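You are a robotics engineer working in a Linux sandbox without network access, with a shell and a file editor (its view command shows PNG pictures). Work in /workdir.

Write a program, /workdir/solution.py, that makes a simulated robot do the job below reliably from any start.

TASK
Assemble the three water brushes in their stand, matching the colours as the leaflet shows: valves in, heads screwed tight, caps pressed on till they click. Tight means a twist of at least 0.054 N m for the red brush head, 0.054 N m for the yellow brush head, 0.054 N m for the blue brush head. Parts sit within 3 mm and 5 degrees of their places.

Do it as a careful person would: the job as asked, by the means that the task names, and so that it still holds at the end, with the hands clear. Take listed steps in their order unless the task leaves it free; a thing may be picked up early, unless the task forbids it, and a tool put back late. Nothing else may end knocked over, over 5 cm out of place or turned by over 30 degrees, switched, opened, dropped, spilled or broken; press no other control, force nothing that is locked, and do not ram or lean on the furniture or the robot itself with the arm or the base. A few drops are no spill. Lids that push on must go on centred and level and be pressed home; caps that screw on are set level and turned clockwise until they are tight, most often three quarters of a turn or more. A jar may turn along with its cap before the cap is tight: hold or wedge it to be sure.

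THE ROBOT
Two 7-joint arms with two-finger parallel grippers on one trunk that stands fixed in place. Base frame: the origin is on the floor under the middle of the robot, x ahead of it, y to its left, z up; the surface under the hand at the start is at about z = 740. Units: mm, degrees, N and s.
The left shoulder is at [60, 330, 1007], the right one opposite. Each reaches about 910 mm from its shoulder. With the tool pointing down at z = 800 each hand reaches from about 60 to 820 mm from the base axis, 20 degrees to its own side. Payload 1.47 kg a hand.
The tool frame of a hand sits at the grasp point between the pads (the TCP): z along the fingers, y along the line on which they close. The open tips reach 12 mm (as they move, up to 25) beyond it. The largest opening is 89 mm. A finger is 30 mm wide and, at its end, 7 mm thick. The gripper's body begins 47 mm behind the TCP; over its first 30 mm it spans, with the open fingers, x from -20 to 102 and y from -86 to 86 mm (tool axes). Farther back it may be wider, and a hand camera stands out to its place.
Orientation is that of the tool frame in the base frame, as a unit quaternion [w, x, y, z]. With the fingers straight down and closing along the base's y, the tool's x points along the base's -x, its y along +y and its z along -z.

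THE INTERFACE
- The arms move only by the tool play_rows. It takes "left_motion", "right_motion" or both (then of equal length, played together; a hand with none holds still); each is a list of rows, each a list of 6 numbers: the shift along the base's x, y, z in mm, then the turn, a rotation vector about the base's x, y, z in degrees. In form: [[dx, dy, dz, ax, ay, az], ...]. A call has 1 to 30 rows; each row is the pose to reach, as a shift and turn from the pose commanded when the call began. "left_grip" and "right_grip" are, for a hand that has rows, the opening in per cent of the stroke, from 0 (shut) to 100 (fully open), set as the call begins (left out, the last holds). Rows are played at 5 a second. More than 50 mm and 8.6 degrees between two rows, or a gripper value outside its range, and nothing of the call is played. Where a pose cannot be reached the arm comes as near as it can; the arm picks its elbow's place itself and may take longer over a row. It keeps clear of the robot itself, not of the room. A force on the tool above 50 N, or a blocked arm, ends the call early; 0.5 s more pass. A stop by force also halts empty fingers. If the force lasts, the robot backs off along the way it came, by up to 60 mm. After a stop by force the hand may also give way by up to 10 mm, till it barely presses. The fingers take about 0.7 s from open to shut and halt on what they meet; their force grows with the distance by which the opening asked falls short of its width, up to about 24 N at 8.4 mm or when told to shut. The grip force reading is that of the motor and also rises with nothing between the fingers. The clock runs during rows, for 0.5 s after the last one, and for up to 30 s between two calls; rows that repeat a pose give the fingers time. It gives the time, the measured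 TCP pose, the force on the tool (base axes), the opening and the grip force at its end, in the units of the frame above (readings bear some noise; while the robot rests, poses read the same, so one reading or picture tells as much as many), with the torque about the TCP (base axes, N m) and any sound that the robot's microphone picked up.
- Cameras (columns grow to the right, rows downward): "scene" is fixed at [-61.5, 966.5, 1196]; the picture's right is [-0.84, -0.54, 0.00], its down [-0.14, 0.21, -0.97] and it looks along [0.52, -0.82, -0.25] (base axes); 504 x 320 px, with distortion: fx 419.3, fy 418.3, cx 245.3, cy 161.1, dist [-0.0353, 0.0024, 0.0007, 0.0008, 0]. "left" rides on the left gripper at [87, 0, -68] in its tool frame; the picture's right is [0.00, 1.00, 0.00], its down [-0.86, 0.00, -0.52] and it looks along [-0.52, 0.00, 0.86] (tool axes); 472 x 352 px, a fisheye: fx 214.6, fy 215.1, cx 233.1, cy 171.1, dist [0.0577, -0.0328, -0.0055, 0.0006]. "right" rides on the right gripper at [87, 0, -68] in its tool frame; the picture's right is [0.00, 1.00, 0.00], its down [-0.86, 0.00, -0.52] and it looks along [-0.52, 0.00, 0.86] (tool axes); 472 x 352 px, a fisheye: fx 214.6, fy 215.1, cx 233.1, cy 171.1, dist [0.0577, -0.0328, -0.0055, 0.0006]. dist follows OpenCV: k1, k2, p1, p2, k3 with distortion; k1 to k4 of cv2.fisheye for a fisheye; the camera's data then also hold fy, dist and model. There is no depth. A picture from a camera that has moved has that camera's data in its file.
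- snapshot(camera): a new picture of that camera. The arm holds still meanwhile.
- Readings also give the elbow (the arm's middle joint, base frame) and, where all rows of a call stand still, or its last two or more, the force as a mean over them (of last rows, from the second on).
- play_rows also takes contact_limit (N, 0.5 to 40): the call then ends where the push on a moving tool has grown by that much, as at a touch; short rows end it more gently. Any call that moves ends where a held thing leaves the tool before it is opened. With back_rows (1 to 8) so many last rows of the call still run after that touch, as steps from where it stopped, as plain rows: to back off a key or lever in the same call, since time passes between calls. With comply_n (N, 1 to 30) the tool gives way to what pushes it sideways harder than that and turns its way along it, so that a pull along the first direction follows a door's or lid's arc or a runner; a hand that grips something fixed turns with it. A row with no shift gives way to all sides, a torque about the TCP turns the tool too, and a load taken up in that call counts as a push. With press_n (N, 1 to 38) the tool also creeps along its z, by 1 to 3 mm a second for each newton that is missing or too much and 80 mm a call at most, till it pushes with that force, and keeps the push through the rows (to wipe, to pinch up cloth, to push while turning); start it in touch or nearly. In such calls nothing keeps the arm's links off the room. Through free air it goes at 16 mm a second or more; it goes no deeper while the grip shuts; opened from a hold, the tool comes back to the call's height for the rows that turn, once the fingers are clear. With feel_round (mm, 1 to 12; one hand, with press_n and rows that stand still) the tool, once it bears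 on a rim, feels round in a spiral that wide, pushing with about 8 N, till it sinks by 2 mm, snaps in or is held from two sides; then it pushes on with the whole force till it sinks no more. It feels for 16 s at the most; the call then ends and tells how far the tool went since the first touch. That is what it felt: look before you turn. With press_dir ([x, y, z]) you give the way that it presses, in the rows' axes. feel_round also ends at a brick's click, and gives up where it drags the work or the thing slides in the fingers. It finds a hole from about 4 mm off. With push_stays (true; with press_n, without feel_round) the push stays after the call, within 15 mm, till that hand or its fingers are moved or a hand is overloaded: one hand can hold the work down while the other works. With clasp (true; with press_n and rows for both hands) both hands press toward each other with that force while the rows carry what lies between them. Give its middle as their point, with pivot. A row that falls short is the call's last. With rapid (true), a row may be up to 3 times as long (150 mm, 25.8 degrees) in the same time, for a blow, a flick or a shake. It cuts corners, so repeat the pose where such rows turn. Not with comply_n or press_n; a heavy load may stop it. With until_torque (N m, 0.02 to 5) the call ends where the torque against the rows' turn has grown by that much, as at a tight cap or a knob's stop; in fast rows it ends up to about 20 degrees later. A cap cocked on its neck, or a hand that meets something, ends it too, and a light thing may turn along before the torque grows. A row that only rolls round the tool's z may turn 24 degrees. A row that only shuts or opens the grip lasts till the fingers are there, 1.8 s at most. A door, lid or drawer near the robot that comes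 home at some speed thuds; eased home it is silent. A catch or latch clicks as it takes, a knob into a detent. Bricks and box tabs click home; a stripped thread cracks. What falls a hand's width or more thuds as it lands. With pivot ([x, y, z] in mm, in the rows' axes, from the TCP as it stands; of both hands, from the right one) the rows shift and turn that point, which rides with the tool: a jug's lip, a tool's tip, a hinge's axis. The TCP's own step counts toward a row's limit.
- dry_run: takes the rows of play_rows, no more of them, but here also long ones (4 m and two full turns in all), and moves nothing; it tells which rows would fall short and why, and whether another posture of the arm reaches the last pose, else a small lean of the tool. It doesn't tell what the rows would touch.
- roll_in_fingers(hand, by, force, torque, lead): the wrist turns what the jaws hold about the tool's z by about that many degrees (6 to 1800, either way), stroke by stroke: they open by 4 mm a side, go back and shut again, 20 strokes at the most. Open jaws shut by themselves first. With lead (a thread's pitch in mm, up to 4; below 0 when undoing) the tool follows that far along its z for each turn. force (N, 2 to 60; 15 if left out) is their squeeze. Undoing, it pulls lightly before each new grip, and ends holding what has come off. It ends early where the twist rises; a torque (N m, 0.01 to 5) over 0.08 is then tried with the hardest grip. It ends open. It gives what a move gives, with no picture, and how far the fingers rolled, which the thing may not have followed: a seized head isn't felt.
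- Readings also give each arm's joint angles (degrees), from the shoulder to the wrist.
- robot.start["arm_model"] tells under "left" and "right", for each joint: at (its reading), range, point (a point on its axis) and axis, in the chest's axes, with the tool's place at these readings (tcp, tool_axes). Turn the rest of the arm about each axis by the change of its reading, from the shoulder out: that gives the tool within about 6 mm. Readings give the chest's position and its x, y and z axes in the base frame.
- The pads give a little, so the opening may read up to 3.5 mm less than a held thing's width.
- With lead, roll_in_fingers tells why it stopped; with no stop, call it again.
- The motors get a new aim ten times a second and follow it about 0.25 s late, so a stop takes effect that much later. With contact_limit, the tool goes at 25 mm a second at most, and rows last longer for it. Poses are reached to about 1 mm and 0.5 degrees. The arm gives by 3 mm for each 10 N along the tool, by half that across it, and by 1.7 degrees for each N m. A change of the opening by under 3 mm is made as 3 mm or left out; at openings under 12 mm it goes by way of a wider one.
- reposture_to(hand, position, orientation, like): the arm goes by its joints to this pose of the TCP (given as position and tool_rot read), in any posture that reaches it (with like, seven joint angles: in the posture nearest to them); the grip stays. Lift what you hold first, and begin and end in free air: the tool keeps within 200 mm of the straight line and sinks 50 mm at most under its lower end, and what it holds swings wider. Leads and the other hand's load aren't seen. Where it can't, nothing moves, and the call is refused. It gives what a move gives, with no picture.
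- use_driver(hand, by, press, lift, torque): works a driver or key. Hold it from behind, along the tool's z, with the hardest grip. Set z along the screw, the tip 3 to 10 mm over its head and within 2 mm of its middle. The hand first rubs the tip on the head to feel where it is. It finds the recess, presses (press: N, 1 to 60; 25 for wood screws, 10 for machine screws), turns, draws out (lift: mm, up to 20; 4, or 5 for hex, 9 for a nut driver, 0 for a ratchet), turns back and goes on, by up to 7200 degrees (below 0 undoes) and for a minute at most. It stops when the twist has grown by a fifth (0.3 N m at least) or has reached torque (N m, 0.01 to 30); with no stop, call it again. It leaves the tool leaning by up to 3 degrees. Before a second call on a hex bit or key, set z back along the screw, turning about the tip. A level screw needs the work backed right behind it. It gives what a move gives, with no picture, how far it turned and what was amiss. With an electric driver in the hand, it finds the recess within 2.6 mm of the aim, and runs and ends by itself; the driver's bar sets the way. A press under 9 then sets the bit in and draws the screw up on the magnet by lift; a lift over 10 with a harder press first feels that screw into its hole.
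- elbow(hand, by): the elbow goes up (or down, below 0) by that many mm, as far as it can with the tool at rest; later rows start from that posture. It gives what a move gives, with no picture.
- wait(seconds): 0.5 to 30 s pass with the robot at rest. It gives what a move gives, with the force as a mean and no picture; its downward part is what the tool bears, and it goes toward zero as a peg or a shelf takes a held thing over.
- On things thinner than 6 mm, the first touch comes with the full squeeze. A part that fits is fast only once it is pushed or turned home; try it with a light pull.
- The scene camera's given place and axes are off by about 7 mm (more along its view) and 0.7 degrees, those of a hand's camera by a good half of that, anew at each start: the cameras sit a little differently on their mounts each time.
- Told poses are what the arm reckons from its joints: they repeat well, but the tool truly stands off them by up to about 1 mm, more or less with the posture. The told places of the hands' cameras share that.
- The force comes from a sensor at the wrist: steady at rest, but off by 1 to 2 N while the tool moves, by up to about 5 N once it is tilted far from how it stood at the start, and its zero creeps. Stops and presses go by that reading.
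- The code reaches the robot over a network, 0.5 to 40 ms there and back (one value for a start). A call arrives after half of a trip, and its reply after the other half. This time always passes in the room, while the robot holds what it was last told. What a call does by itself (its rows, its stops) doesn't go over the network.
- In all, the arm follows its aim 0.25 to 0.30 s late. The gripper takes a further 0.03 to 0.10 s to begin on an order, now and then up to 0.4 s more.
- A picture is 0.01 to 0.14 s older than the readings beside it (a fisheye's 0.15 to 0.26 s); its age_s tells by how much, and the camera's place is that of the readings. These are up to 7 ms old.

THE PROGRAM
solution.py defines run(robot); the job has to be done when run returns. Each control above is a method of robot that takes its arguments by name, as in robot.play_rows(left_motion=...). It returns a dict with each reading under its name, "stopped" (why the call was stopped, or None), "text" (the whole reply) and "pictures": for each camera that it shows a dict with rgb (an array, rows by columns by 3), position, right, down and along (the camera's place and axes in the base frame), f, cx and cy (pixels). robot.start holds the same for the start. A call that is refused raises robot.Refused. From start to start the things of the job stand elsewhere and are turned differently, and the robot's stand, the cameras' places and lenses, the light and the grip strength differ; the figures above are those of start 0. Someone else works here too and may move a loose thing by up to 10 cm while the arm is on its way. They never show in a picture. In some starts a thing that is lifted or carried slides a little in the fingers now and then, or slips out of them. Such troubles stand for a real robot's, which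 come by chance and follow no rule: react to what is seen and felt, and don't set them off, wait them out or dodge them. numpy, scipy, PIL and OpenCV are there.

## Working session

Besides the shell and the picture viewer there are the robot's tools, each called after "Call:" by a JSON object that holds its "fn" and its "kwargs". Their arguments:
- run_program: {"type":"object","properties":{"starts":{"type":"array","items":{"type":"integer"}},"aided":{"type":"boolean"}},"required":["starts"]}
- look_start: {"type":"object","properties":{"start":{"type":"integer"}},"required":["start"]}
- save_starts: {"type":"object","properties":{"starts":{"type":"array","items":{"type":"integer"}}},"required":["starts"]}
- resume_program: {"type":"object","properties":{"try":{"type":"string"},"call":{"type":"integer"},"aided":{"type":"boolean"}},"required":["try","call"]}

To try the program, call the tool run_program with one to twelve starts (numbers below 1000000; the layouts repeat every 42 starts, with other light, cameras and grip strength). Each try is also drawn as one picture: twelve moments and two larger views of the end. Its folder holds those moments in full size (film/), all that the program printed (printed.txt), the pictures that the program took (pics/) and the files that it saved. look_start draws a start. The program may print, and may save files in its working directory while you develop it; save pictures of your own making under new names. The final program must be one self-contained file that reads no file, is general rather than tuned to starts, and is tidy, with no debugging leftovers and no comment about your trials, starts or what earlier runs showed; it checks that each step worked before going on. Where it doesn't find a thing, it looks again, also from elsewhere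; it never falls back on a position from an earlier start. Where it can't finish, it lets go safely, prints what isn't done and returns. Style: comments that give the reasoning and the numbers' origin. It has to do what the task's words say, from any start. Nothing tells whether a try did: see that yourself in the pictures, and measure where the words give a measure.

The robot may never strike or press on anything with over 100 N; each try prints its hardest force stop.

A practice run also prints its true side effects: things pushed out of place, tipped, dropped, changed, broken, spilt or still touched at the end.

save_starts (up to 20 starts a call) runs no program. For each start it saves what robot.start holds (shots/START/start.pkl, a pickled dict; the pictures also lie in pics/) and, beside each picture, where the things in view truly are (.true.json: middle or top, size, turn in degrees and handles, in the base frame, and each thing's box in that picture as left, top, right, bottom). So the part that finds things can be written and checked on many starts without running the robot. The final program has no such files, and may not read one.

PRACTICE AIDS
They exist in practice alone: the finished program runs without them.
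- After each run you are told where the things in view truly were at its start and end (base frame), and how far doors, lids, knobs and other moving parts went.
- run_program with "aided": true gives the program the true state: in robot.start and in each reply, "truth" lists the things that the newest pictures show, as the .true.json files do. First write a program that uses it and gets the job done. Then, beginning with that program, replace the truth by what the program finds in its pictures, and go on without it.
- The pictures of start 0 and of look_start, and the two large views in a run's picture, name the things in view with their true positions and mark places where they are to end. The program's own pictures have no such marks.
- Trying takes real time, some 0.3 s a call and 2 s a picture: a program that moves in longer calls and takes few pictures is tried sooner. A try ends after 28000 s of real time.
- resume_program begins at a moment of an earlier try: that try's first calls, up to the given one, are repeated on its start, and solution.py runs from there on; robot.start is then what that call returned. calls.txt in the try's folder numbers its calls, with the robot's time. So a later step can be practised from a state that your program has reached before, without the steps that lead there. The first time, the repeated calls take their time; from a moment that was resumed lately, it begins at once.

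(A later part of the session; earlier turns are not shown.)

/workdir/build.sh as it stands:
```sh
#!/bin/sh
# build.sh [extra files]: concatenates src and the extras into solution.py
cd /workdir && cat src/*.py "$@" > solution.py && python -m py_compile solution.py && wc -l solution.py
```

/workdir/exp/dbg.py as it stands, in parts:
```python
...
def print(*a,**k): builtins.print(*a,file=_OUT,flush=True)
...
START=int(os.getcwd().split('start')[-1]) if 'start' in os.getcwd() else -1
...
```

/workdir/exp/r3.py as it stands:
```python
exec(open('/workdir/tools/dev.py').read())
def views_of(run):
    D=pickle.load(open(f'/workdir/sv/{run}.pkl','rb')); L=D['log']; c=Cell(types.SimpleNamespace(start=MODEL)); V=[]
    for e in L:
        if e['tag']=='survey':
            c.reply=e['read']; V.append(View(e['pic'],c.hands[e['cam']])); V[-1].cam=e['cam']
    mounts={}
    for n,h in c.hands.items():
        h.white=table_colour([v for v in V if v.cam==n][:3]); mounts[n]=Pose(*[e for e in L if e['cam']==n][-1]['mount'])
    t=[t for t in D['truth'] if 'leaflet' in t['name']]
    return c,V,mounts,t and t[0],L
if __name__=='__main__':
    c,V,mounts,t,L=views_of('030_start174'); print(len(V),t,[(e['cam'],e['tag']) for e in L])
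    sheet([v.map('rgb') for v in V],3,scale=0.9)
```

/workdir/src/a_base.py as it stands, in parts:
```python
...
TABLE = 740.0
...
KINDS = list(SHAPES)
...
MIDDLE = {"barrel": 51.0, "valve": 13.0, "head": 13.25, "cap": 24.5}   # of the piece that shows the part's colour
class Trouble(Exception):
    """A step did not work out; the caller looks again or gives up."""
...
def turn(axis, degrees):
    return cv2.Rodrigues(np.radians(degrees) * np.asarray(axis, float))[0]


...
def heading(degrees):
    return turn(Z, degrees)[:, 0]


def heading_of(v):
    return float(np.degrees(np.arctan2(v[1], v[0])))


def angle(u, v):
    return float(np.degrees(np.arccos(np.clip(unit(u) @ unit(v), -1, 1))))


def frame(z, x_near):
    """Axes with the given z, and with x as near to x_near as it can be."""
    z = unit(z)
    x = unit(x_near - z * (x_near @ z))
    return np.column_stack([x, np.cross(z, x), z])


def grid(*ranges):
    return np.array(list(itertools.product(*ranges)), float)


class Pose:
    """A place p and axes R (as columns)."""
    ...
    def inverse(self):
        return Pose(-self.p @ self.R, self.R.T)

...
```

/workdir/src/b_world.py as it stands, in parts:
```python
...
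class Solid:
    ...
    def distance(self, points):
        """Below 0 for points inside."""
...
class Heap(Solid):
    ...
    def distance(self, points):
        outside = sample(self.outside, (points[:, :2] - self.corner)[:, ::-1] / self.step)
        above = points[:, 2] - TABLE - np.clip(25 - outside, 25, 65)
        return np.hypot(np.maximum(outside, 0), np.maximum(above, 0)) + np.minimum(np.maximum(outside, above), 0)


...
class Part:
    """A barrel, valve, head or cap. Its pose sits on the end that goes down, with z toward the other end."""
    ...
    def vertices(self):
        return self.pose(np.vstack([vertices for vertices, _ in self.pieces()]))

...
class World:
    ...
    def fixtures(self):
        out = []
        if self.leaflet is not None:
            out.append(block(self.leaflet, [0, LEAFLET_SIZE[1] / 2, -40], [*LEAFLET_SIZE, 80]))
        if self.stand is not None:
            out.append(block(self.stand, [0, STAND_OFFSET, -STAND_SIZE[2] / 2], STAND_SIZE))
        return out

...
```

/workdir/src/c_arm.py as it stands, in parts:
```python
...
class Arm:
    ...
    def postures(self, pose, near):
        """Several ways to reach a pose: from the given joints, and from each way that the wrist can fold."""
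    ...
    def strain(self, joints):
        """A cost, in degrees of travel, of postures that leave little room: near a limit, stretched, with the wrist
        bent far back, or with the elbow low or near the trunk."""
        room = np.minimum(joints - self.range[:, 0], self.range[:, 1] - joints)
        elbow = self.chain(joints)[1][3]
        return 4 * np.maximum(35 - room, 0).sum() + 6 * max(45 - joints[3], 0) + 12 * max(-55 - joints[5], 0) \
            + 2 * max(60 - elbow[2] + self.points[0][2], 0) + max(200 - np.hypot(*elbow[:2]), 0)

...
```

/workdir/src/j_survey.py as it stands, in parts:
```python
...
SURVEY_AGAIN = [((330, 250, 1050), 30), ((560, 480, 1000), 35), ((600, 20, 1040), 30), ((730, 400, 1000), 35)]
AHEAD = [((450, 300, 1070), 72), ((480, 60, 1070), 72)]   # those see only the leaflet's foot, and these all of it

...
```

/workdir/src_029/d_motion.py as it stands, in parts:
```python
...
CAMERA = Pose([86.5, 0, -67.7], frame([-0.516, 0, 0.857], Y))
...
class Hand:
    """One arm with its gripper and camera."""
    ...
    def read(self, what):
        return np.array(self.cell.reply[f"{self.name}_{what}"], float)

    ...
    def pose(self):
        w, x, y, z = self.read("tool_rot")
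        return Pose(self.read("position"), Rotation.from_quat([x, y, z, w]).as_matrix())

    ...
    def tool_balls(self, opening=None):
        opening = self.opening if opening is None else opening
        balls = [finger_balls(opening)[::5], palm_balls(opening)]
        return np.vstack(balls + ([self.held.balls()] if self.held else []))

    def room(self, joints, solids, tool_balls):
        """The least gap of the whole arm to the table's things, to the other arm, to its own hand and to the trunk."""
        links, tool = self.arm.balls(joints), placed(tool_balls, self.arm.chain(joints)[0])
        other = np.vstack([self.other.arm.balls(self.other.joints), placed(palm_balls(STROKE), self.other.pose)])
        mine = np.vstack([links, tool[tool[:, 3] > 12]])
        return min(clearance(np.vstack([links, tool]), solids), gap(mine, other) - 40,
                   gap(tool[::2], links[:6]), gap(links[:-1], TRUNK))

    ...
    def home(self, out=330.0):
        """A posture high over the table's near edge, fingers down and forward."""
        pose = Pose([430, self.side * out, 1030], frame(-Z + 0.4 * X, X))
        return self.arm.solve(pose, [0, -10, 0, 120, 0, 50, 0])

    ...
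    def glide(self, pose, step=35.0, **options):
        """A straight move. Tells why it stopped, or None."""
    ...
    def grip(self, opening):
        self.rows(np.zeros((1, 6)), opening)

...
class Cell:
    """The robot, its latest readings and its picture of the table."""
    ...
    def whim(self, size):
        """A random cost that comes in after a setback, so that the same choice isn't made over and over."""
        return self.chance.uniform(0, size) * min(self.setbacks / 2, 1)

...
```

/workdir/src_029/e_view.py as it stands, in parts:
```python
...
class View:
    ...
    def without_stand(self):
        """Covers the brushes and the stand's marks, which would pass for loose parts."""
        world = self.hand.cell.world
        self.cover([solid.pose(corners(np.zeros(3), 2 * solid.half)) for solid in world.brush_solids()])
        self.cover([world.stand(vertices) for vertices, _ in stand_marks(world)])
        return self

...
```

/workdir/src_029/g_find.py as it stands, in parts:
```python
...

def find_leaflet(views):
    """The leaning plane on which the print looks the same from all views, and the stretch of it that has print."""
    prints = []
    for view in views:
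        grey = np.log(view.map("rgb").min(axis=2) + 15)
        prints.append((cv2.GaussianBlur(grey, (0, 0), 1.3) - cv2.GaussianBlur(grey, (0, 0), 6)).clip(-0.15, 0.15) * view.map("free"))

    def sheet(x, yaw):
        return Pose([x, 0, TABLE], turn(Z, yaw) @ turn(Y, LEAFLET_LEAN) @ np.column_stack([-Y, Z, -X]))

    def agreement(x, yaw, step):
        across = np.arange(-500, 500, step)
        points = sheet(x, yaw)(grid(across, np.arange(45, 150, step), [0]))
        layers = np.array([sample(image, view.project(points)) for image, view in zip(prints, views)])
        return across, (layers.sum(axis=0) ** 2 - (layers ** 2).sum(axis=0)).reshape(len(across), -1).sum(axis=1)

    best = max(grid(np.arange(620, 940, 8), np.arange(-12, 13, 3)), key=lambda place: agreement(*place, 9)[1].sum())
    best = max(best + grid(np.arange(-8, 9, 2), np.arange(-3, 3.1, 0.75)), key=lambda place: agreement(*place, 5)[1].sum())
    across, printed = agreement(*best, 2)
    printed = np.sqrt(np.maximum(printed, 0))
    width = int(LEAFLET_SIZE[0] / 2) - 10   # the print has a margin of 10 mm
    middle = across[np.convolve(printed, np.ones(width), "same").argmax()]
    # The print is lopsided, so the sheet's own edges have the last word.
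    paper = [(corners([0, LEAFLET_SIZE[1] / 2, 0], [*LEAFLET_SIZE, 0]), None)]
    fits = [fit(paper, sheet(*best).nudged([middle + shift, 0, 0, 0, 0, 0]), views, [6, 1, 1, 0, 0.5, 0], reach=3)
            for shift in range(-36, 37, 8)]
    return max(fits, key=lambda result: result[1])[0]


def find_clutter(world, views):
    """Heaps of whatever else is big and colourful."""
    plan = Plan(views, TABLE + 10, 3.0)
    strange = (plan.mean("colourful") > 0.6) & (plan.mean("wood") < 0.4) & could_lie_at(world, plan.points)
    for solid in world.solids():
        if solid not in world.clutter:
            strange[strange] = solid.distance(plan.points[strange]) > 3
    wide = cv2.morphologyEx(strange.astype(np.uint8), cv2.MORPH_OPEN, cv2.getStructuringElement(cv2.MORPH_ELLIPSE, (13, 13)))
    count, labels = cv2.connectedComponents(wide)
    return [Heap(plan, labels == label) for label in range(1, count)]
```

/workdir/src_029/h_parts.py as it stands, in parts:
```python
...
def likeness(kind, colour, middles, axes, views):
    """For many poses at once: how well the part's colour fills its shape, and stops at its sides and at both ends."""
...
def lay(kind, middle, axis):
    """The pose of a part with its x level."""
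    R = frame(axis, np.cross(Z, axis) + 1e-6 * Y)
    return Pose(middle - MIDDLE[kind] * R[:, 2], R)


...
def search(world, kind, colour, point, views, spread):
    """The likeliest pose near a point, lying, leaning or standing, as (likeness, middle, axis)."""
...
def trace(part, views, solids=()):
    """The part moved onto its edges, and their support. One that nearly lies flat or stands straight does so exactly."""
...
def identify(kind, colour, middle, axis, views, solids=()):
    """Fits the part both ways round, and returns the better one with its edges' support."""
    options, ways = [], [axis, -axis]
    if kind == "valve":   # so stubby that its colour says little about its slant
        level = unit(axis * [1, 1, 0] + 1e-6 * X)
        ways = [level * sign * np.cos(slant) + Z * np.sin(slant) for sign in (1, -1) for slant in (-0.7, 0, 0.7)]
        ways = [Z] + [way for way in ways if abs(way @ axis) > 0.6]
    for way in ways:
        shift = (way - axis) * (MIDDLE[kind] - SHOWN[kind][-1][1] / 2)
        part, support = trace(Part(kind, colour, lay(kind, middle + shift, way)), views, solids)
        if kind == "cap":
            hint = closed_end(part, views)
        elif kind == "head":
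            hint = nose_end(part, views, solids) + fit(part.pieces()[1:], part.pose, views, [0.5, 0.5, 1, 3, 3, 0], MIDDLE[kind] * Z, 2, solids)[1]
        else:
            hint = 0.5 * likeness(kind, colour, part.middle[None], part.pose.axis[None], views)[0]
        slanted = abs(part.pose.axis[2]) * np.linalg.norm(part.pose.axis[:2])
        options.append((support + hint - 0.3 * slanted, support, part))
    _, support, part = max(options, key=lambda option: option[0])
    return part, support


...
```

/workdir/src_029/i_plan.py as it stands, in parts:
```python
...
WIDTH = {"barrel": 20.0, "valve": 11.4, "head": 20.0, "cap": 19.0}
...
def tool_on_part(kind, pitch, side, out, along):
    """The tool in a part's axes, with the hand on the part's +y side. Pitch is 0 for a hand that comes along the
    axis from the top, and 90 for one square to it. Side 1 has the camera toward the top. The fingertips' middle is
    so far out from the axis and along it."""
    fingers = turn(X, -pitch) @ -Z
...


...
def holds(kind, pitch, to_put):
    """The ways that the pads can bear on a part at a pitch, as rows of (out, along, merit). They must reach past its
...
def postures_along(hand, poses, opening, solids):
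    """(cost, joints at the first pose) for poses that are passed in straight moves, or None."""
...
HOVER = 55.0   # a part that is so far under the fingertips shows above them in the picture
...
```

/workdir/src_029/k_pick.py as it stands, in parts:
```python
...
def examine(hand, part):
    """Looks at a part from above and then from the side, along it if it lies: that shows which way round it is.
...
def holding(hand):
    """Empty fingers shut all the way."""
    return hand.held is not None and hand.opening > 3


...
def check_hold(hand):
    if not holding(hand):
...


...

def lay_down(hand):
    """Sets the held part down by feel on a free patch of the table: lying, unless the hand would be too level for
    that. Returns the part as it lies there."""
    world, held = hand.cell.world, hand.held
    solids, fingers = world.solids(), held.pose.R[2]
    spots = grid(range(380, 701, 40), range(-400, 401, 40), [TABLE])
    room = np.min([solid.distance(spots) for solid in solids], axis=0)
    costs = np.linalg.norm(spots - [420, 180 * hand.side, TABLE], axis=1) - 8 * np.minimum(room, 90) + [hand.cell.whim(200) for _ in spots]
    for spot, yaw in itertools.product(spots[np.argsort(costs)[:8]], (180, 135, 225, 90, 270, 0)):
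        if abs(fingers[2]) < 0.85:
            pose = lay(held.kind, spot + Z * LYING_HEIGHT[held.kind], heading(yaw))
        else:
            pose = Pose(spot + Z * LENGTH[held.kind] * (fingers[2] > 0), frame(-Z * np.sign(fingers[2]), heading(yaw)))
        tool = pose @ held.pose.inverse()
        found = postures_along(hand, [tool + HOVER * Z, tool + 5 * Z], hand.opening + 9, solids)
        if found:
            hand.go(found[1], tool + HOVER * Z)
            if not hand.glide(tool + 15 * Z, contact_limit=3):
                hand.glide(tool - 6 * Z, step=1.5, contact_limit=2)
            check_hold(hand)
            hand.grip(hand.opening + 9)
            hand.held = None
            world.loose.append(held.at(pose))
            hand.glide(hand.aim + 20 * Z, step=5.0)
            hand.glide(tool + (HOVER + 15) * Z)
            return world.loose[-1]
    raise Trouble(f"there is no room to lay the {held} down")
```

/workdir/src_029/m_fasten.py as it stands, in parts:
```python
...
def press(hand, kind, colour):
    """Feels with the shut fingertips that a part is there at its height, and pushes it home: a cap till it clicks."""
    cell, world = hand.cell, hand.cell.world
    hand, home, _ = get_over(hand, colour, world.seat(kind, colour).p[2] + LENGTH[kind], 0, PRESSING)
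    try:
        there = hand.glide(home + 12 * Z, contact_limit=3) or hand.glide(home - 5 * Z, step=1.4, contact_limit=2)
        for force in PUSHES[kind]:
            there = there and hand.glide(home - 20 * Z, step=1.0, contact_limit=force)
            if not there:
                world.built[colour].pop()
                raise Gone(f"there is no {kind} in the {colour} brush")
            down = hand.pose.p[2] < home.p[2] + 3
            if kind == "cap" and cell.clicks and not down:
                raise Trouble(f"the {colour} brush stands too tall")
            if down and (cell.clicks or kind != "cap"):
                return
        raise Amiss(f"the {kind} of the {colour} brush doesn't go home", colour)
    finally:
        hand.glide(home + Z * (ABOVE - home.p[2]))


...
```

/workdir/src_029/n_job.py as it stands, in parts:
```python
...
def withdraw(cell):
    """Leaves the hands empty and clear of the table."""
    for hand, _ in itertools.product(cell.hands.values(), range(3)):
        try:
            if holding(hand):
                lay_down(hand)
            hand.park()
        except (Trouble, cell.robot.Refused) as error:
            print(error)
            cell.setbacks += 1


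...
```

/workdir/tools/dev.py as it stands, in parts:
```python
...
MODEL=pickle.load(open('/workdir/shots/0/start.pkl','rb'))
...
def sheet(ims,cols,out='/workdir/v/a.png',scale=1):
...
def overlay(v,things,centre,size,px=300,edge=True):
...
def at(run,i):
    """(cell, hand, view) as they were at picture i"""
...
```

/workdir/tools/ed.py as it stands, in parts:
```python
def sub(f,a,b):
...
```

View /workdir/v/a.png

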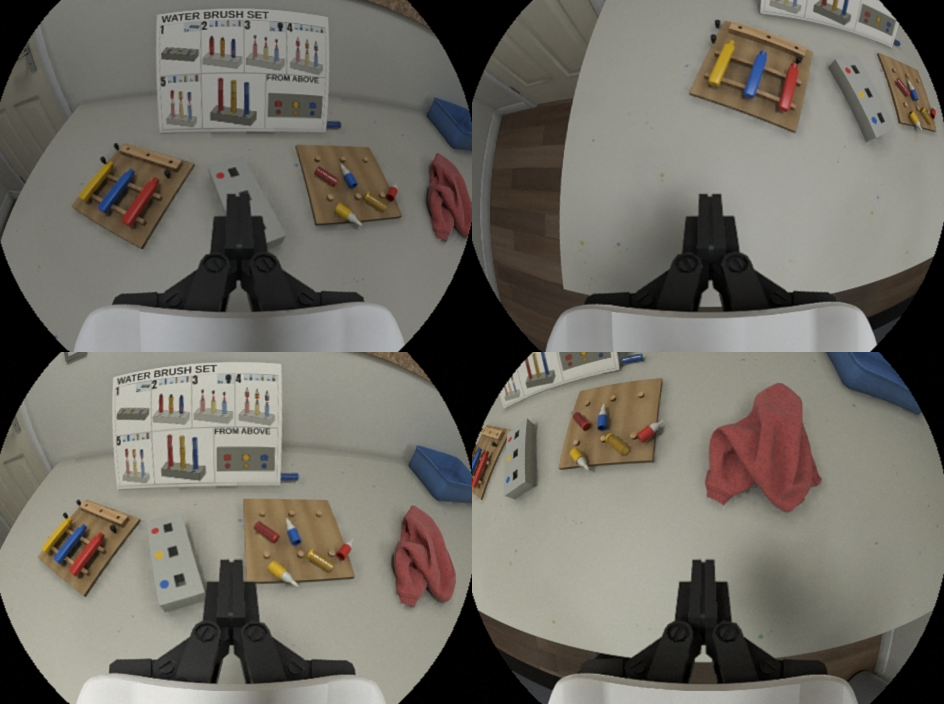

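```bash
cd /workdir && export OMP_NUM_THREADS=1; cat > exp/r5.py <<'E'
__name__='x'
exec(open('/workdir/exp/r3.py').read())
c=Cell(types.SimpleNamespace(start=MODEL))
for n,h in c.hands.items():
  for eye,lean in [((480,60,1070),72),((560,330,1070),72),((600,300,1070),68),((560,260,1050),68),((600,330,1040),66)]:
    R=frame(turn(Y,-lean)@-Z,X); P=Pose(np.array(eye)*[1,h.side,1]-R@CAMERA.p,R)
    print(n,eye,lean,P.p.round(),[(j.round(),round(h.arm.strain(j)),round(h.room(j,[],h.tool_balls(0)))) for j in h.arm.postures(P,h.home())][:2])
src=open('/workdir/src/g_find.py').read(); src=src[src.index('def find_leaflet'):src.index('def find_clutter')]
exec(src.replace('45, 150','45, 280').replace('def find_leaflet','def fl2'))
for f in sorted(glob.glob('/workdir/sv/031*')):
    run=f.split('/')[-1][:-4]; c,V,mounts,t,L=views_of(run); A=[V[0],V[4]]
    e=lambda p:f"{(p([0,148.5,0])-t['centre']).round()[:2]} {heading_of(p.R[:,0])-t['yaw']:.1f}"
    out=[e(find_leaflet(A)),e(fl2(A))]
    for n,h in c.hands.items(): h.mount=mounts[n]
    t0=time.time(); out+=[e(fl2(A)),e(fl2(V))]
    print(run,*out,round(time.time()-t0,1),sep=' | ')
E
python exp/r5.py
```

```text
left (480, 60, 1070) 72 [518.  60. 967.] [(array([-60., -47., 109., 144.,  54., -27.,  15.]), 89, 46), (array([  40.,   -2.,    3.,  140., -116.,   46.,  141.]), 3, 131)]
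left (560, 330, 1070) 72 [598. 330. 967.] [(array([  0.,  13.,  -0., 152.,  -0., -57.,   0.]), 79, 147)]
left (600, 300, 1070) 68 [630. 300. 964.] [(array([ -4.,  14.,  11., 145.,  10., -48.,  -7.]), 0, 163)]
left (560, 260, 1050) 68 [590. 260. 944.] [(array([ -8.,  16.,  26., 151.,  22., -56., -13.]), 55, 144), (array([ 16.,  14.,  -0., 151.,  18., -54.,  -5.]), 41, 143)]
left (600, 330, 1040) 66 [627. 330. 933.] [(array([  0.,  18.,  -0., 146.,  -0., -49.,   0.]), 2, 140)]
right (480, 60, 1070) 72 [518. -60. 967.] [(array([-60., -47., 109., 144.,  54., -27.,  14.]), 89, 46), (array([  40.,   -2.,    3.,  140., -116.,   46.,  141.]), 3, 61)]
right (560, 330, 1070) 72 [ 598. -330.  967.] [(array([ -0.,  13.,   0., 152.,   0., -57.,  -0.]), 79, 147)]
right (600, 300, 1070) 68 [ 630. -300.  964.] [(array([ -4.,  14.,  11., 145.,  10., -48.,  -7.]), 0, 163)]
right (560, 260, 1050) 68 [ 590. -260.  944.] [(array([ -8.,  16.,  26., 151.,  22., -56., -13.]), 55, 144), (array([ 16.,  14.,  -0., 151.,  18., -54.,  -5.]), 41, 143)]
right (600, 330, 1040) 66 [ 627. -330.  933.] [(array([ -0.,  18.,   0., 146.,   0., -49.,  -0.]), 2, 140)]
031_start131 | [-34.   4.] -1.4 | [-29.   6.] -2.0 | [-30.  -2.] 4.2 | [-27.   2.] 0.2 | 8.9
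031_start133 | [-41.   3.] -2.5 | [-39.   3.] -2.7 | [-40.   3.] -2.0 | [-24.   3.] 0.5 | 9.0
031_start139 | [-37. -15.] 6.6 | [-37. -16.] 6.6 | [-14. -27.] 7.1 | [-26.   3.] 0.1 | 7.0
031_start149 | [-53. -13.] -6.3 | [-53.  -4.] -7.2 | [-38.  -1.] -2.6 | [-27.  -1.] 0.0 | 6.2
031_start153 | [-31.  13.] -6.6 | [-22.   2.] -2.1 | [-22.   2.] -1.7 | [-23.   1.] -0.6 | 5.6
031_start165 | [-51.   8.] -0.8 | [-53.  -8.] -4.2 | [-41.  -5.] -1.7 | [-28.   2.] -0.5 | 7.5
031_start173 | [-41.   1.] -3.9 | [-37.   2.] -3.8 | [-34.   1.] -3.3 | [-27.  -1.] 0.2 | 9.1
031_start174 | [-28.  -1.] 1.4 | [-20.  -3.] 2.0 | [-13.   5.] -0.8 | [-27.  -0.] -0.2 | 9.9
031_start40 | [-54.   9.] 4.9 | [-51.   7.] 5.0 | [-42.  -1.] 0.5 | [-29.   6.] 0.4 | 9.6
031_start48 | [-45.  -6.] -0.6 | [-38.   4.] 1.6 | [-49.   5.] 2.4 | [-34.   2.] 0.7 | 8.5
031_start6 | [28. 27.] -3.1 | [30. 27.] -3.0 | [ 17. -18.] 2.4 | [-21.  -8.] -0.3 | 6.8
031_start90 | [18. 23.] -1.5 | [27. 30.] -2.4 | [ -8. -14.] 5.5 | [-24.  -5.] 1.3 | 6.1
```

```bash
cd /workdir && export OMP_NUM_THREADS=1; python - <<'E'
exec(open('tools/ed.py').read())
sub('src/j_survey.py','AHEAD = [((450, 300, 1070), 72), ((480, 60, 1070), 72)]','AHEAD = [((600, 300, 1070), 68), ((480, 60, 1070), 72)]')
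sub('src/h_parts.py','ways = [Z] + [way for way in ways','ways = [Z, -Z] + [way for way in ways')
E
cat > exp/r6.py <<'E'
exec(open('/workdir/tools/dev.py').read())
import re,collections
res=collections.Counter(); ims=[]
for d in sorted(glob.glob('/workdir/runs/02[4-8]_start*/trace.txt'))+['/workdir/runs/030_start174/trace.txt']:
    run=d.split('/')[-2]; txt=open(d).read()
    for m in re.finditer(r'EXAMINE valve \w+ t=\S+ \[.*\]\n  pic (\d+) examine.*\n  pic (\d+) examine.*\n   examined valve \[([^\]]*)\] \[([^\]]*)\] err.*tilt (\d+)/(\d+)',txt):
        i,j=int(m[1]),int(m[2]); mid=np.array(m[3].split(),float); ax=np.array(m[4].split(),float); true=int(m[6])
        c,h,v2=at(run,j); _,_,v1=at(run,i); V=[v1.without_stand(),v2.without_stand()]
        s,mm,aa=search(c.world,'valve',None,mid,V,6)
        p,sup=identify('valve',None,mm,aa,V,c.world.fixtures()); got=round(angle(p.pose.axis,Z))
        ok=abs(got-true)<20; res[round(true/45)*45,ok]+=1
        if not ok or true>150:
            print(run,i,'true',true,'was',m[5],'now',got,round(sup,2)); ims+=[overlay(v,[p],mid,45,200) for v in V]
print(sorted(res.items()))
if ims: sheet(ims,6)
E
python exp/r6.py 2>&1 | tail -30
```

```text
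026_start83 44 true 90 was 90 now 58 0.68
027_start149 38 true 0 was 52 now 180 0.52
027_start151 46 true 0 was 0 now 180 0.77
028_start154 38 true 0 was 0 now 180 0.66
030_start174 60 true 180 was 0 now 180 1.0
[((0, False), 3), ((0, True), 129), ((90, False), 1), ((90, True), 90), ((135, True), 5), ((180, True), 1)]
```

View /workdir/v/a.png

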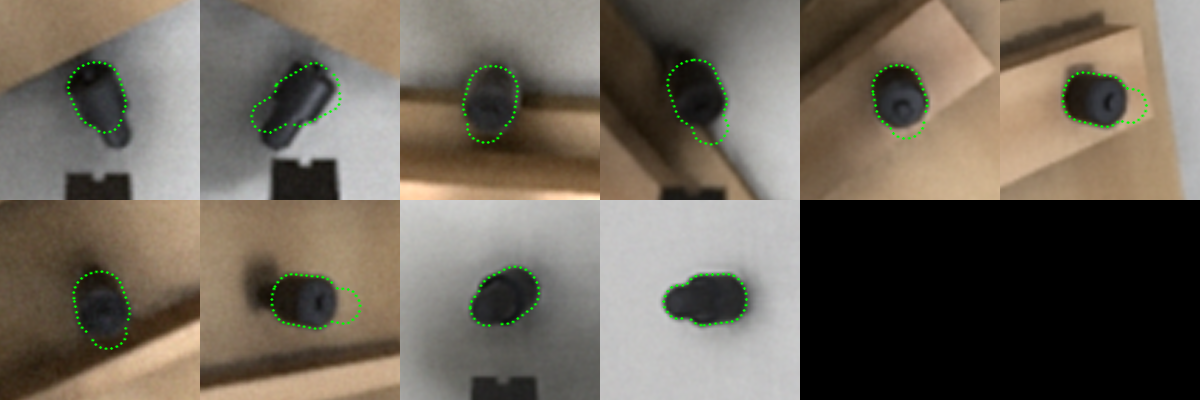

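```bash
cd /workdir && export OMP_NUM_THREADS=1; cat > exp/r7.py <<'E'
exec(open('/workdir/tools/dev.py').read())
import re,collections
rows=[]
for d in sorted(glob.glob('/workdir/runs/02[4-8]_start*/trace.txt'))+['/workdir/runs/030_start174/trace.txt']:
    run=d.split('/')[-2]; txt=open(d).read()
    for m in re.finditer(r'EXAMINE valve \w+ t=\S+ \[.*\]\n  pic (\d+) examine.*\n  pic (\d+) examine.*\n   examined valve \[([^\]]*)\] \[([^\]]*)\] err.*tilt (\d+)/(\d+)',txt):
        i,j=int(m[1]),int(m[2]); mid=np.array(m[3].split(),float); true=int(m[6])
        if 30<true<150: continue
        c,h,v2=at(run,j); _,_,v1=at(run,i); V=[v1.without_stand(),v2.without_stand()]
        s,middle,axis=search(c.world,'valve',None,mid,V,6); o=[]
        for way in (Z,-Z):
            shift=(way-axis)*(MIDDLE['valve']-10.5)
            p,sup=trace(Part('valve',None,lay('valve',middle+shift,way)),V,c.world.fixtures())
            o.append((round(sup,2),round(float(0.5*likeness('valve',None,p.middle[None],p.pose.axis[None],V)[0]),2)))
        rows.append((round(sum(o[1])-sum(o[0]),2),run,i,true,o))
rows.sort(reverse=True)
for r in rows[:8]: print(*r)
print(np.percentile([r[0] for r in rows],[10,50,90]))
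E
python exp/r7.py 2>&1 | tail -30
```

```text
0.36 030_start174 60 180 [(0.62, 0.48), (1.0, 0.46)]
0.19 027_start149 38 0 [(0.31, 0.35), (0.52, 0.33)]
0.13 028_start154 38 0 [(0.55, 0.34), (0.66, 0.36)]
0.06 027_start151 46 0 [(0.8, 0.29), (0.77, 0.38)]
-0.01 024_start25 62 0 [(0.82, 0.28), (0.73, 0.36)]
-0.05 024_start25 44 0 [(0.3, 0.21), (0.21, 0.25)]
-0.06 028_start158 61 0 [(0.68, 0.34), (0.56, 0.4)]
-0.07 027_start146 45 0 [(0.85, 0.26), (0.71, 0.33)]
[-0.45 -0.32 -0.13]
```

```bash
cd /workdir && export OMP_NUM_THREADS=1; python - <<'E'
import glob,re,collections,numpy as np
R=collections.defaultdict(list)
for d in sorted(glob.glob('runs/02[5-8]_start*/trace.txt')):
    txt=open(d).read()
    for m in re.finditer(r'PRESS (\w+) \w+ t=.*\n((?:  .*\n)+)',txt):
        o=re.search(r'over (\w+) \[[^\]]*\] lean (\d+)',m[2]); t=re.findall(r'touch press lim (\d+) at .*? short \[([^\]]*)\]',m[2])
        if o and t and int(t[-1][0])>3: R[m[1],o[1],o[2]].append(float(t[-1][1].split()[2])-20)
for k,v in sorted(R.items()): print(k,len(v),np.round([min(v),np.median(v)],1),np.round(sorted(v)[-4:],1))
E
```

```text
('barrel', 'left', '0') 129 [-8.6 -4.7] [0.6 0.6 0.7 0.9]
('barrel', 'left', '16') 3 [-5.7 -5.5] [-5.7 -5.5 -5.4]
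('barrel', 'right', '0') 15 [-5.4 -4.7] [-0.6 -0.4  0.1  0.5]
('barrel', 'right', '16') 1 [-5.5 -5.5] [-5.5]
('cap', 'left', '0') 12 [-4.5 -3.3] [0.1 0.7 0.7 0.8]
('cap', 'right', '0') 116 [-6.1 -4.1] [1.1 1.2 1.4 1.5]
('cap', 'right', '16') 1 [-5.2 -5.2] [-5.2]
('valve', 'left', '0') 129 [-8.8 -4.9] [0.4 0.7 0.8 0.8]
('valve', 'left', '16') 4 [-6.1 -5.6] [-6.1 -5.7 -5.6 -5. ]
('valve', 'right', '0') 14 [-5.5 -4.9] [-1.  -0.5 -0.1  0.5]
```

```bash
cd /workdir && export OMP_NUM_THREADS=1; python - <<'E'
exec(open('tools/ed.py').read())
sub('src/m_fasten.py','down = hand.pose.p[2] < home.p[2] + 3','down = hand.pose.p[2] < home.p[2] + 4')
sub('src/h_parts.py','''        options.append((support + hint - 0.3 * slanted, support, part))''',
'''        upturned = kind == "valve" and part.pose.axis[2] < -0.9   # rare, and an upright one with its stem in shadow looks alike
        options.append((support + hint - 0.3 * slanted - 0.2 * upturned, support, part))''')
s=open('src/k_pick.py').read()
s=s[:s.index('def lay_down')]+'''def set_down(hand):
    """Lowers the held part by feel and lets go. Returns the part as it lies there."""
    part = hand.held.at(hand.aim @ hand.held.pose)
    tool = hand.aim + Z * (TABLE - part.vertices()[:, 2].min())
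    if not hand.glide(tool + 15 * Z, contact_limit=3):
        hand.glide(tool - 6 * Z, step=1.5, contact_limit=2)
    check_hold(hand)
    hand.grip(hand.opening + 9)
    part.pose, hand.held = hand.aim @ hand.held.pose, None
    hand.cell.world.loose.append(part)
    hand.glide(hand.aim + 20 * Z, step=5.0)
    hand.glide(hand.aim + 50 * Z)
    return part


def resting(hand, yaw):
    """Two sets of axes for setting the held part down, the better first. It lies, or it stands if the hand would be too
    level for that; else it is set down aslant and tips over. One that has given trouble had better do that than stand
    again, since only lying does it show plainly which way round it is."""
    along = hand.held.pose.axis[2]
    upright, leaning = (frame(-Z, heading(yaw)) @ turn(Y, lean) @ hand.held.pose.R for lean in (0, 50))
    if abs(along) < 0.85:
        return frame(heading(yaw), heading(yaw + 90)), upright
    standing = frame(-Z * np.sign(along), heading(yaw))
    return (leaning, standing) if hand.cell.setbacks > 1 else (standing, leaning)


def lay_down(hand):
    """Sets the held part down on a free patch of the table. Returns the part as it lies there."""
    solids = hand.cell.world.solids()
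    spots = grid(range(380, 701, 40), range(-400, 401, 40), [TABLE])
    room = np.min([solid.distance(spots) for solid in solids], axis=0)
    costs = np.linalg.norm(spots - [420, 180 * hand.side, TABLE], axis=1) - 8 * np.minimum(room, 90) + [hand.cell.whim(200) for _ in spots]
    for way, spot, yaw in itertools.product((0, 1), spots[np.argsort(costs)[:8]], (180, 135, 225, 90, 270, 0)):
        part = hand.held.at(Pose(np.zeros(3), resting(hand, yaw)[way]))
        tool = part.pose @ hand.held.pose.inverse() + spot - [*part.middle[:2], part.vertices()[:, 2].min()]
        found = postures_along(hand, [tool + HOVER * Z, tool + 5 * Z], hand.opening + 9, solids)
        if found:
            hand.go(found[1], tool + HOVER * Z)
            return set_down(hand)
    raise Trouble(f"there is no room to lay the {hand.held} down")
'''
open('src/k_pick.py','w').write(s)
sub('src/n_job.py','''    """Leaves the hands empty and clear of the table."""
    for hand, _ in itertools.product(cell.hands.values(), range(3)):
        try:
            if holding(hand):
                lay_down(hand)
''','''    """Leaves the hands empty and clear of the table. A part that can't be taken elsewhere is set down where it is."""
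    for hand, let_go in itertools.product(cell.hands.values(), (lay_down, lay_down, set_down)):
        try:
            if holding(hand):
                let_go(hand)
''')
E
cat > exp/r8.py <<'E'
exec(open('/workdir/tools/dev.py').read())
c,h,v=at('030_start174',53)
class Done(Exception): pass
def go(self,j,pose): raise Done(pose)
Hand.go=go
Hand.opening=property(lambda s:WIDTH[s.held.kind])
for kind in KINDS:
  for sb in (0,2):
    c.setbacks=sb; out=[]
    for pitch in (0,20,35,45,60,90,120,135,160,180):
      for side in (1,-1):
        if sb and 30<pitch<150: continue
        tab=holds(kind,pitch,False); o,a,_=tab[tab[:,2].argmax()]
        h.held=Part(kind,'red',tool_on_part(kind,pitch,side,o,a).inverse())
        try: lay_down(h)
        except Done as d:
            P=d.args[0]; out.append(f"{pitch}/{side}:{angle((P@h.held.pose).axis,Z):.0f},{angle(P.axis,-Z):.0f}")
        except Trouble as t: out.append(f"{pitch}/{side}:NONE")
    print(kind,sb,*out)
E
python exp/r8.py
```

```text
barrel 0 0/1:0,0 0/-1:0,0 20/1:0,20 20/-1:0,20 35/1:35,0 35/-1:90,55 45/1:45,0 45/-1:90,45 60/1:90,30 60/-1:90,30 90/1:90,0 90/-1:90,0 120/1:90,30 120/-1:90,30 135/1:90,45 135/-1:135,0 160/1:180,20 160/-1:180,20 180/1:180,0 180/-1:180,0
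barrel 2 0/1:50,50 0/-1:50,50 20/1:30,50 20/-1:70,50 160/1:110,50 160/-1:150,50 180/1:130,50 180/-1:130,50
valve 0 0/1:0,0 0/-1:0,0 20/1:0,20 20/-1:0,20 35/1:35,0 35/-1:90,55 45/1:45,0 45/-1:90,45 60/1:90,30 60/-1:90,30 90/1:90,0 90/-1:90,0 120/1:90,30 120/-1:90,30 135/1:90,45 135/-1:135,0 160/1:180,20 160/-1:180,20 180/1:180,0 180/-1:180,0
valve 2 0/1:50,50 0/-1:50,50 20/1:30,50 20/-1:70,50 160/1:110,50 160/-1:150,50 180/1:130,50 180/-1:130,50
head 0 0/1:0,0 0/-1:0,0 20/1:0,20 20/-1:0,20 35/1:35,0 35/-1:90,55 45/1:45,0 45/-1:90,45 60/1:90,30 60/-1:90,30 90/1:90,0 90/-1:90,0 120/1:90,30 120/-1:90,30 135/1:90,45 135/-1:135,0 160/1:180,20 160/-1:180,20 180/1:180,0 180/-1:180,0
head 2 0/1:50,50 0/-1:50,50 20/1:30,50 20/-1:70,50 160/1:110,50 160/-1:150,50 180/1:130,50 180/-1:130,50
cap 0 0/1:0,0 0/-1:0,0 20/1:0,20 20/-1:0,20 35/1:35,0 35/-1:90,55 45/1:45,0 45/-1:90,45 60/1:90,30 60/-1:90,30 90/1:90,0 90/-1:90,0 120/1:90,30 120/-1:90,30 135/1:90,45 135/-1:135,0 160/1:180,20 160/-1:180,20 180/1:180,0 180/-1:180,0
cap 2 0/1:50,50 0/-1:50,50 20/1:30,50 20/-1:70,50 160/1:110,50 160/-1:150,50 180/1:130,50 180/-1:130,50
```

```bash
cd /workdir && export OMP_NUM_THREADS=1; python - <<'E'
exec(open('tools/ed.py').read())
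s=open('src/k_pick.py').read()
a,b=s.index('def resting'),s.index('def lay_down')
s=s[:a]+'''def resting(hand):
    """Axes for setting the held part down, the best first: lying, standing, or aslant so that it tips over. One that has
    given trouble isn't stood up again, since only lying does it show plainly which way round it is."""
    along = hand.held.pose.axis[2]
    if abs(along) < 0.85:
        yield frame(X, Y)
    if along < -0.6 and hand.cell.setbacks < 2:
        yield np.eye(3)
    yield frame(-Z, X) @ turn(Y, 0 if abs(along) < 0.85 else 50) @ hand.held.pose.R


'''+s[b:]
open('src/k_pick.py','w').write(s)
sub('src/k_pick.py','for way, spot, yaw in itertools.product((0, 1), spots','for R, spot, yaw in itertools.product(resting(hand), spots')
sub('src/k_pick.py','resting(hand, yaw)[way]','turn(Z, yaw) @ R')
E
python exp/r8.py | grep -v "^head\|^barrel"; sed -n '/^def set_down/,$p' src/k_pick.py
```

```text
valve 0 0/1:0,0 0/-1:0,0 20/1:0,20 20/-1:0,20 35/1:0,35 35/-1:90,55 45/1:0,45 45/-1:90,45 60/1:90,30 60/-1:90,30 90/1:90,0 90/-1:90,0 120/1:90,30 120/-1:90,30 135/1:90,45 135/-1:135,0 160/1:110,50 160/-1:150,50 180/1:130,50 180/-1:130,50
valve 2 0/1:50,50 0/-1:50,50 20/1:30,50 20/-1:70,50 160/1:110,50 160/-1:150,50 180/1:130,50 180/-1:130,50
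cap 0 0/1:0,0 0/-1:0,0 20/1:0,20 20/-1:0,20 35/1:0,35 35/-1:90,55 45/1:0,45 45/-1:90,45 60/1:90,30 60/-1:90,30 90/1:90,0 90/-1:90,0 120/1:90,30 120/-1:90,30 135/1:90,45 135/-1:135,0 160/1:110,50 160/-1:150,50 180/1:130,50 180/-1:130,50
cap 2 0/1:50,50 0/-1:50,50 20/1:30,50 20/-1:70,50 160/1:110,50 160/-1:150,50 180/1:130,50 180/-1:130,50
def set_down(hand):
    """Lowers the held part by feel and lets go. Returns the part as it lies there."""
    part = hand.held.at(hand.aim @ hand.held.pose)
    tool = hand.aim + Z * (TABLE - part.vertices()[:, 2].min())
    if not hand.glide(tool + 15 * Z, contact_limit=3):
        hand.glide(tool - 6 * Z, step=1.5, contact_limit=2)
    check_hold(hand)
    hand.grip(hand.opening + 9)
    part.pose, hand.held = hand.aim @ hand.held.pose, None
    hand.cell.world.loose.append(part)
    hand.glide(hand.aim + 20 * Z, step=5.0)
    hand.glide(hand.aim + 50 * Z)
    return part


def resting(hand):
    """Axes for setting the held part down, the best first: lying, standing, or aslant so that it tips over. One that has
    given trouble isn't stood up again, since only lying does it show plainly which way round it is."""
    along = hand.held.pose.axis[2]
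    if abs(along) < 0.85:
        yield frame(X, Y)
    if along < -0.6 and hand.cell.setbacks < 2:
        yield np.eye(3)
    yield frame(-Z, X) @ turn(Y, 0 if abs(along) < 0.85 else 50) @ hand.held.pose.R


def lay_down(hand):
    """Sets the held part down on a free patch of the table. Returns the part as it lies there."""
    solids = hand.cell.world.solids()
    spots = grid(range(380, 701, 40), range(-400, 401, 40), [TABLE])
    room = np.min([solid.distance(spots) for solid in solids], axis=0)
    costs = np.linalg.norm(spots - [420, 180 * hand.side, TABLE], axis=1) - 8 * np.minimum(room, 90) + [hand.cell.whim(200) for _ in spots]
    for R, spot, yaw in itertools.product(resting(hand), spots[np.argsort(costs)[:8]], (180, 135, 225, 90, 270, 0)):
        part = hand.held.at(Pose(np.zeros(3), turn(Z, yaw) @ R))
        tool = part.pose @ hand.held.pose.inverse() + spot - [*part.middle[:2], part.vertices()[:, 2].min()]
        found = postures_along(hand, [tool + HOVER * Z, tool + 5 * Z], hand.opening + 9, solids)
        if found:
            hand.go(found[1], tool + HOVER * Z)
            return set_down(hand)
    raise Trouble(f"there is no room to lay the {hand.held} down")
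```

```bash
cd /workdir && cat > exp/inject2.py <<'E'


# ---- fault injection: every first hold on a valve is refused, so that it is laid down
_MODE={164:'tip',166:'tip',168:'tip',170:'slant',171:'slant',172:'slant_tip'}.get(START)
_N=[0]
if _MODE:
    _hs=holding_square
    def holding_square(hand):
        if hand.held.kind=='valve':
            _N[0]+=1
            if _N[0]%2 and _N[0]<6: return False
        return _hs(hand)
    _ld=lay_down
    def lay_down(hand):
        s=hand.cell.setbacks
        if 'tip' in _MODE: hand.cell.setbacks=2
        try: return _ld(hand)
        finally: hand.cell.setbacks=s
    _gr=grasps
    def grasps(world,part,to_put=True):
        g=_gr(world,part,to_put)
        if 'slant' in _MODE and part.kind=='valve' and part.pose.axis[2]>0.9:
            g=[x for x in g if angle(x.held.pose.axis,-Z)>30 and x.held.pose.axis[0]>0] or g
        return g
E
./build.sh exp/dbg.py exp/inject2.py
```

```text
2360 solution.py
```

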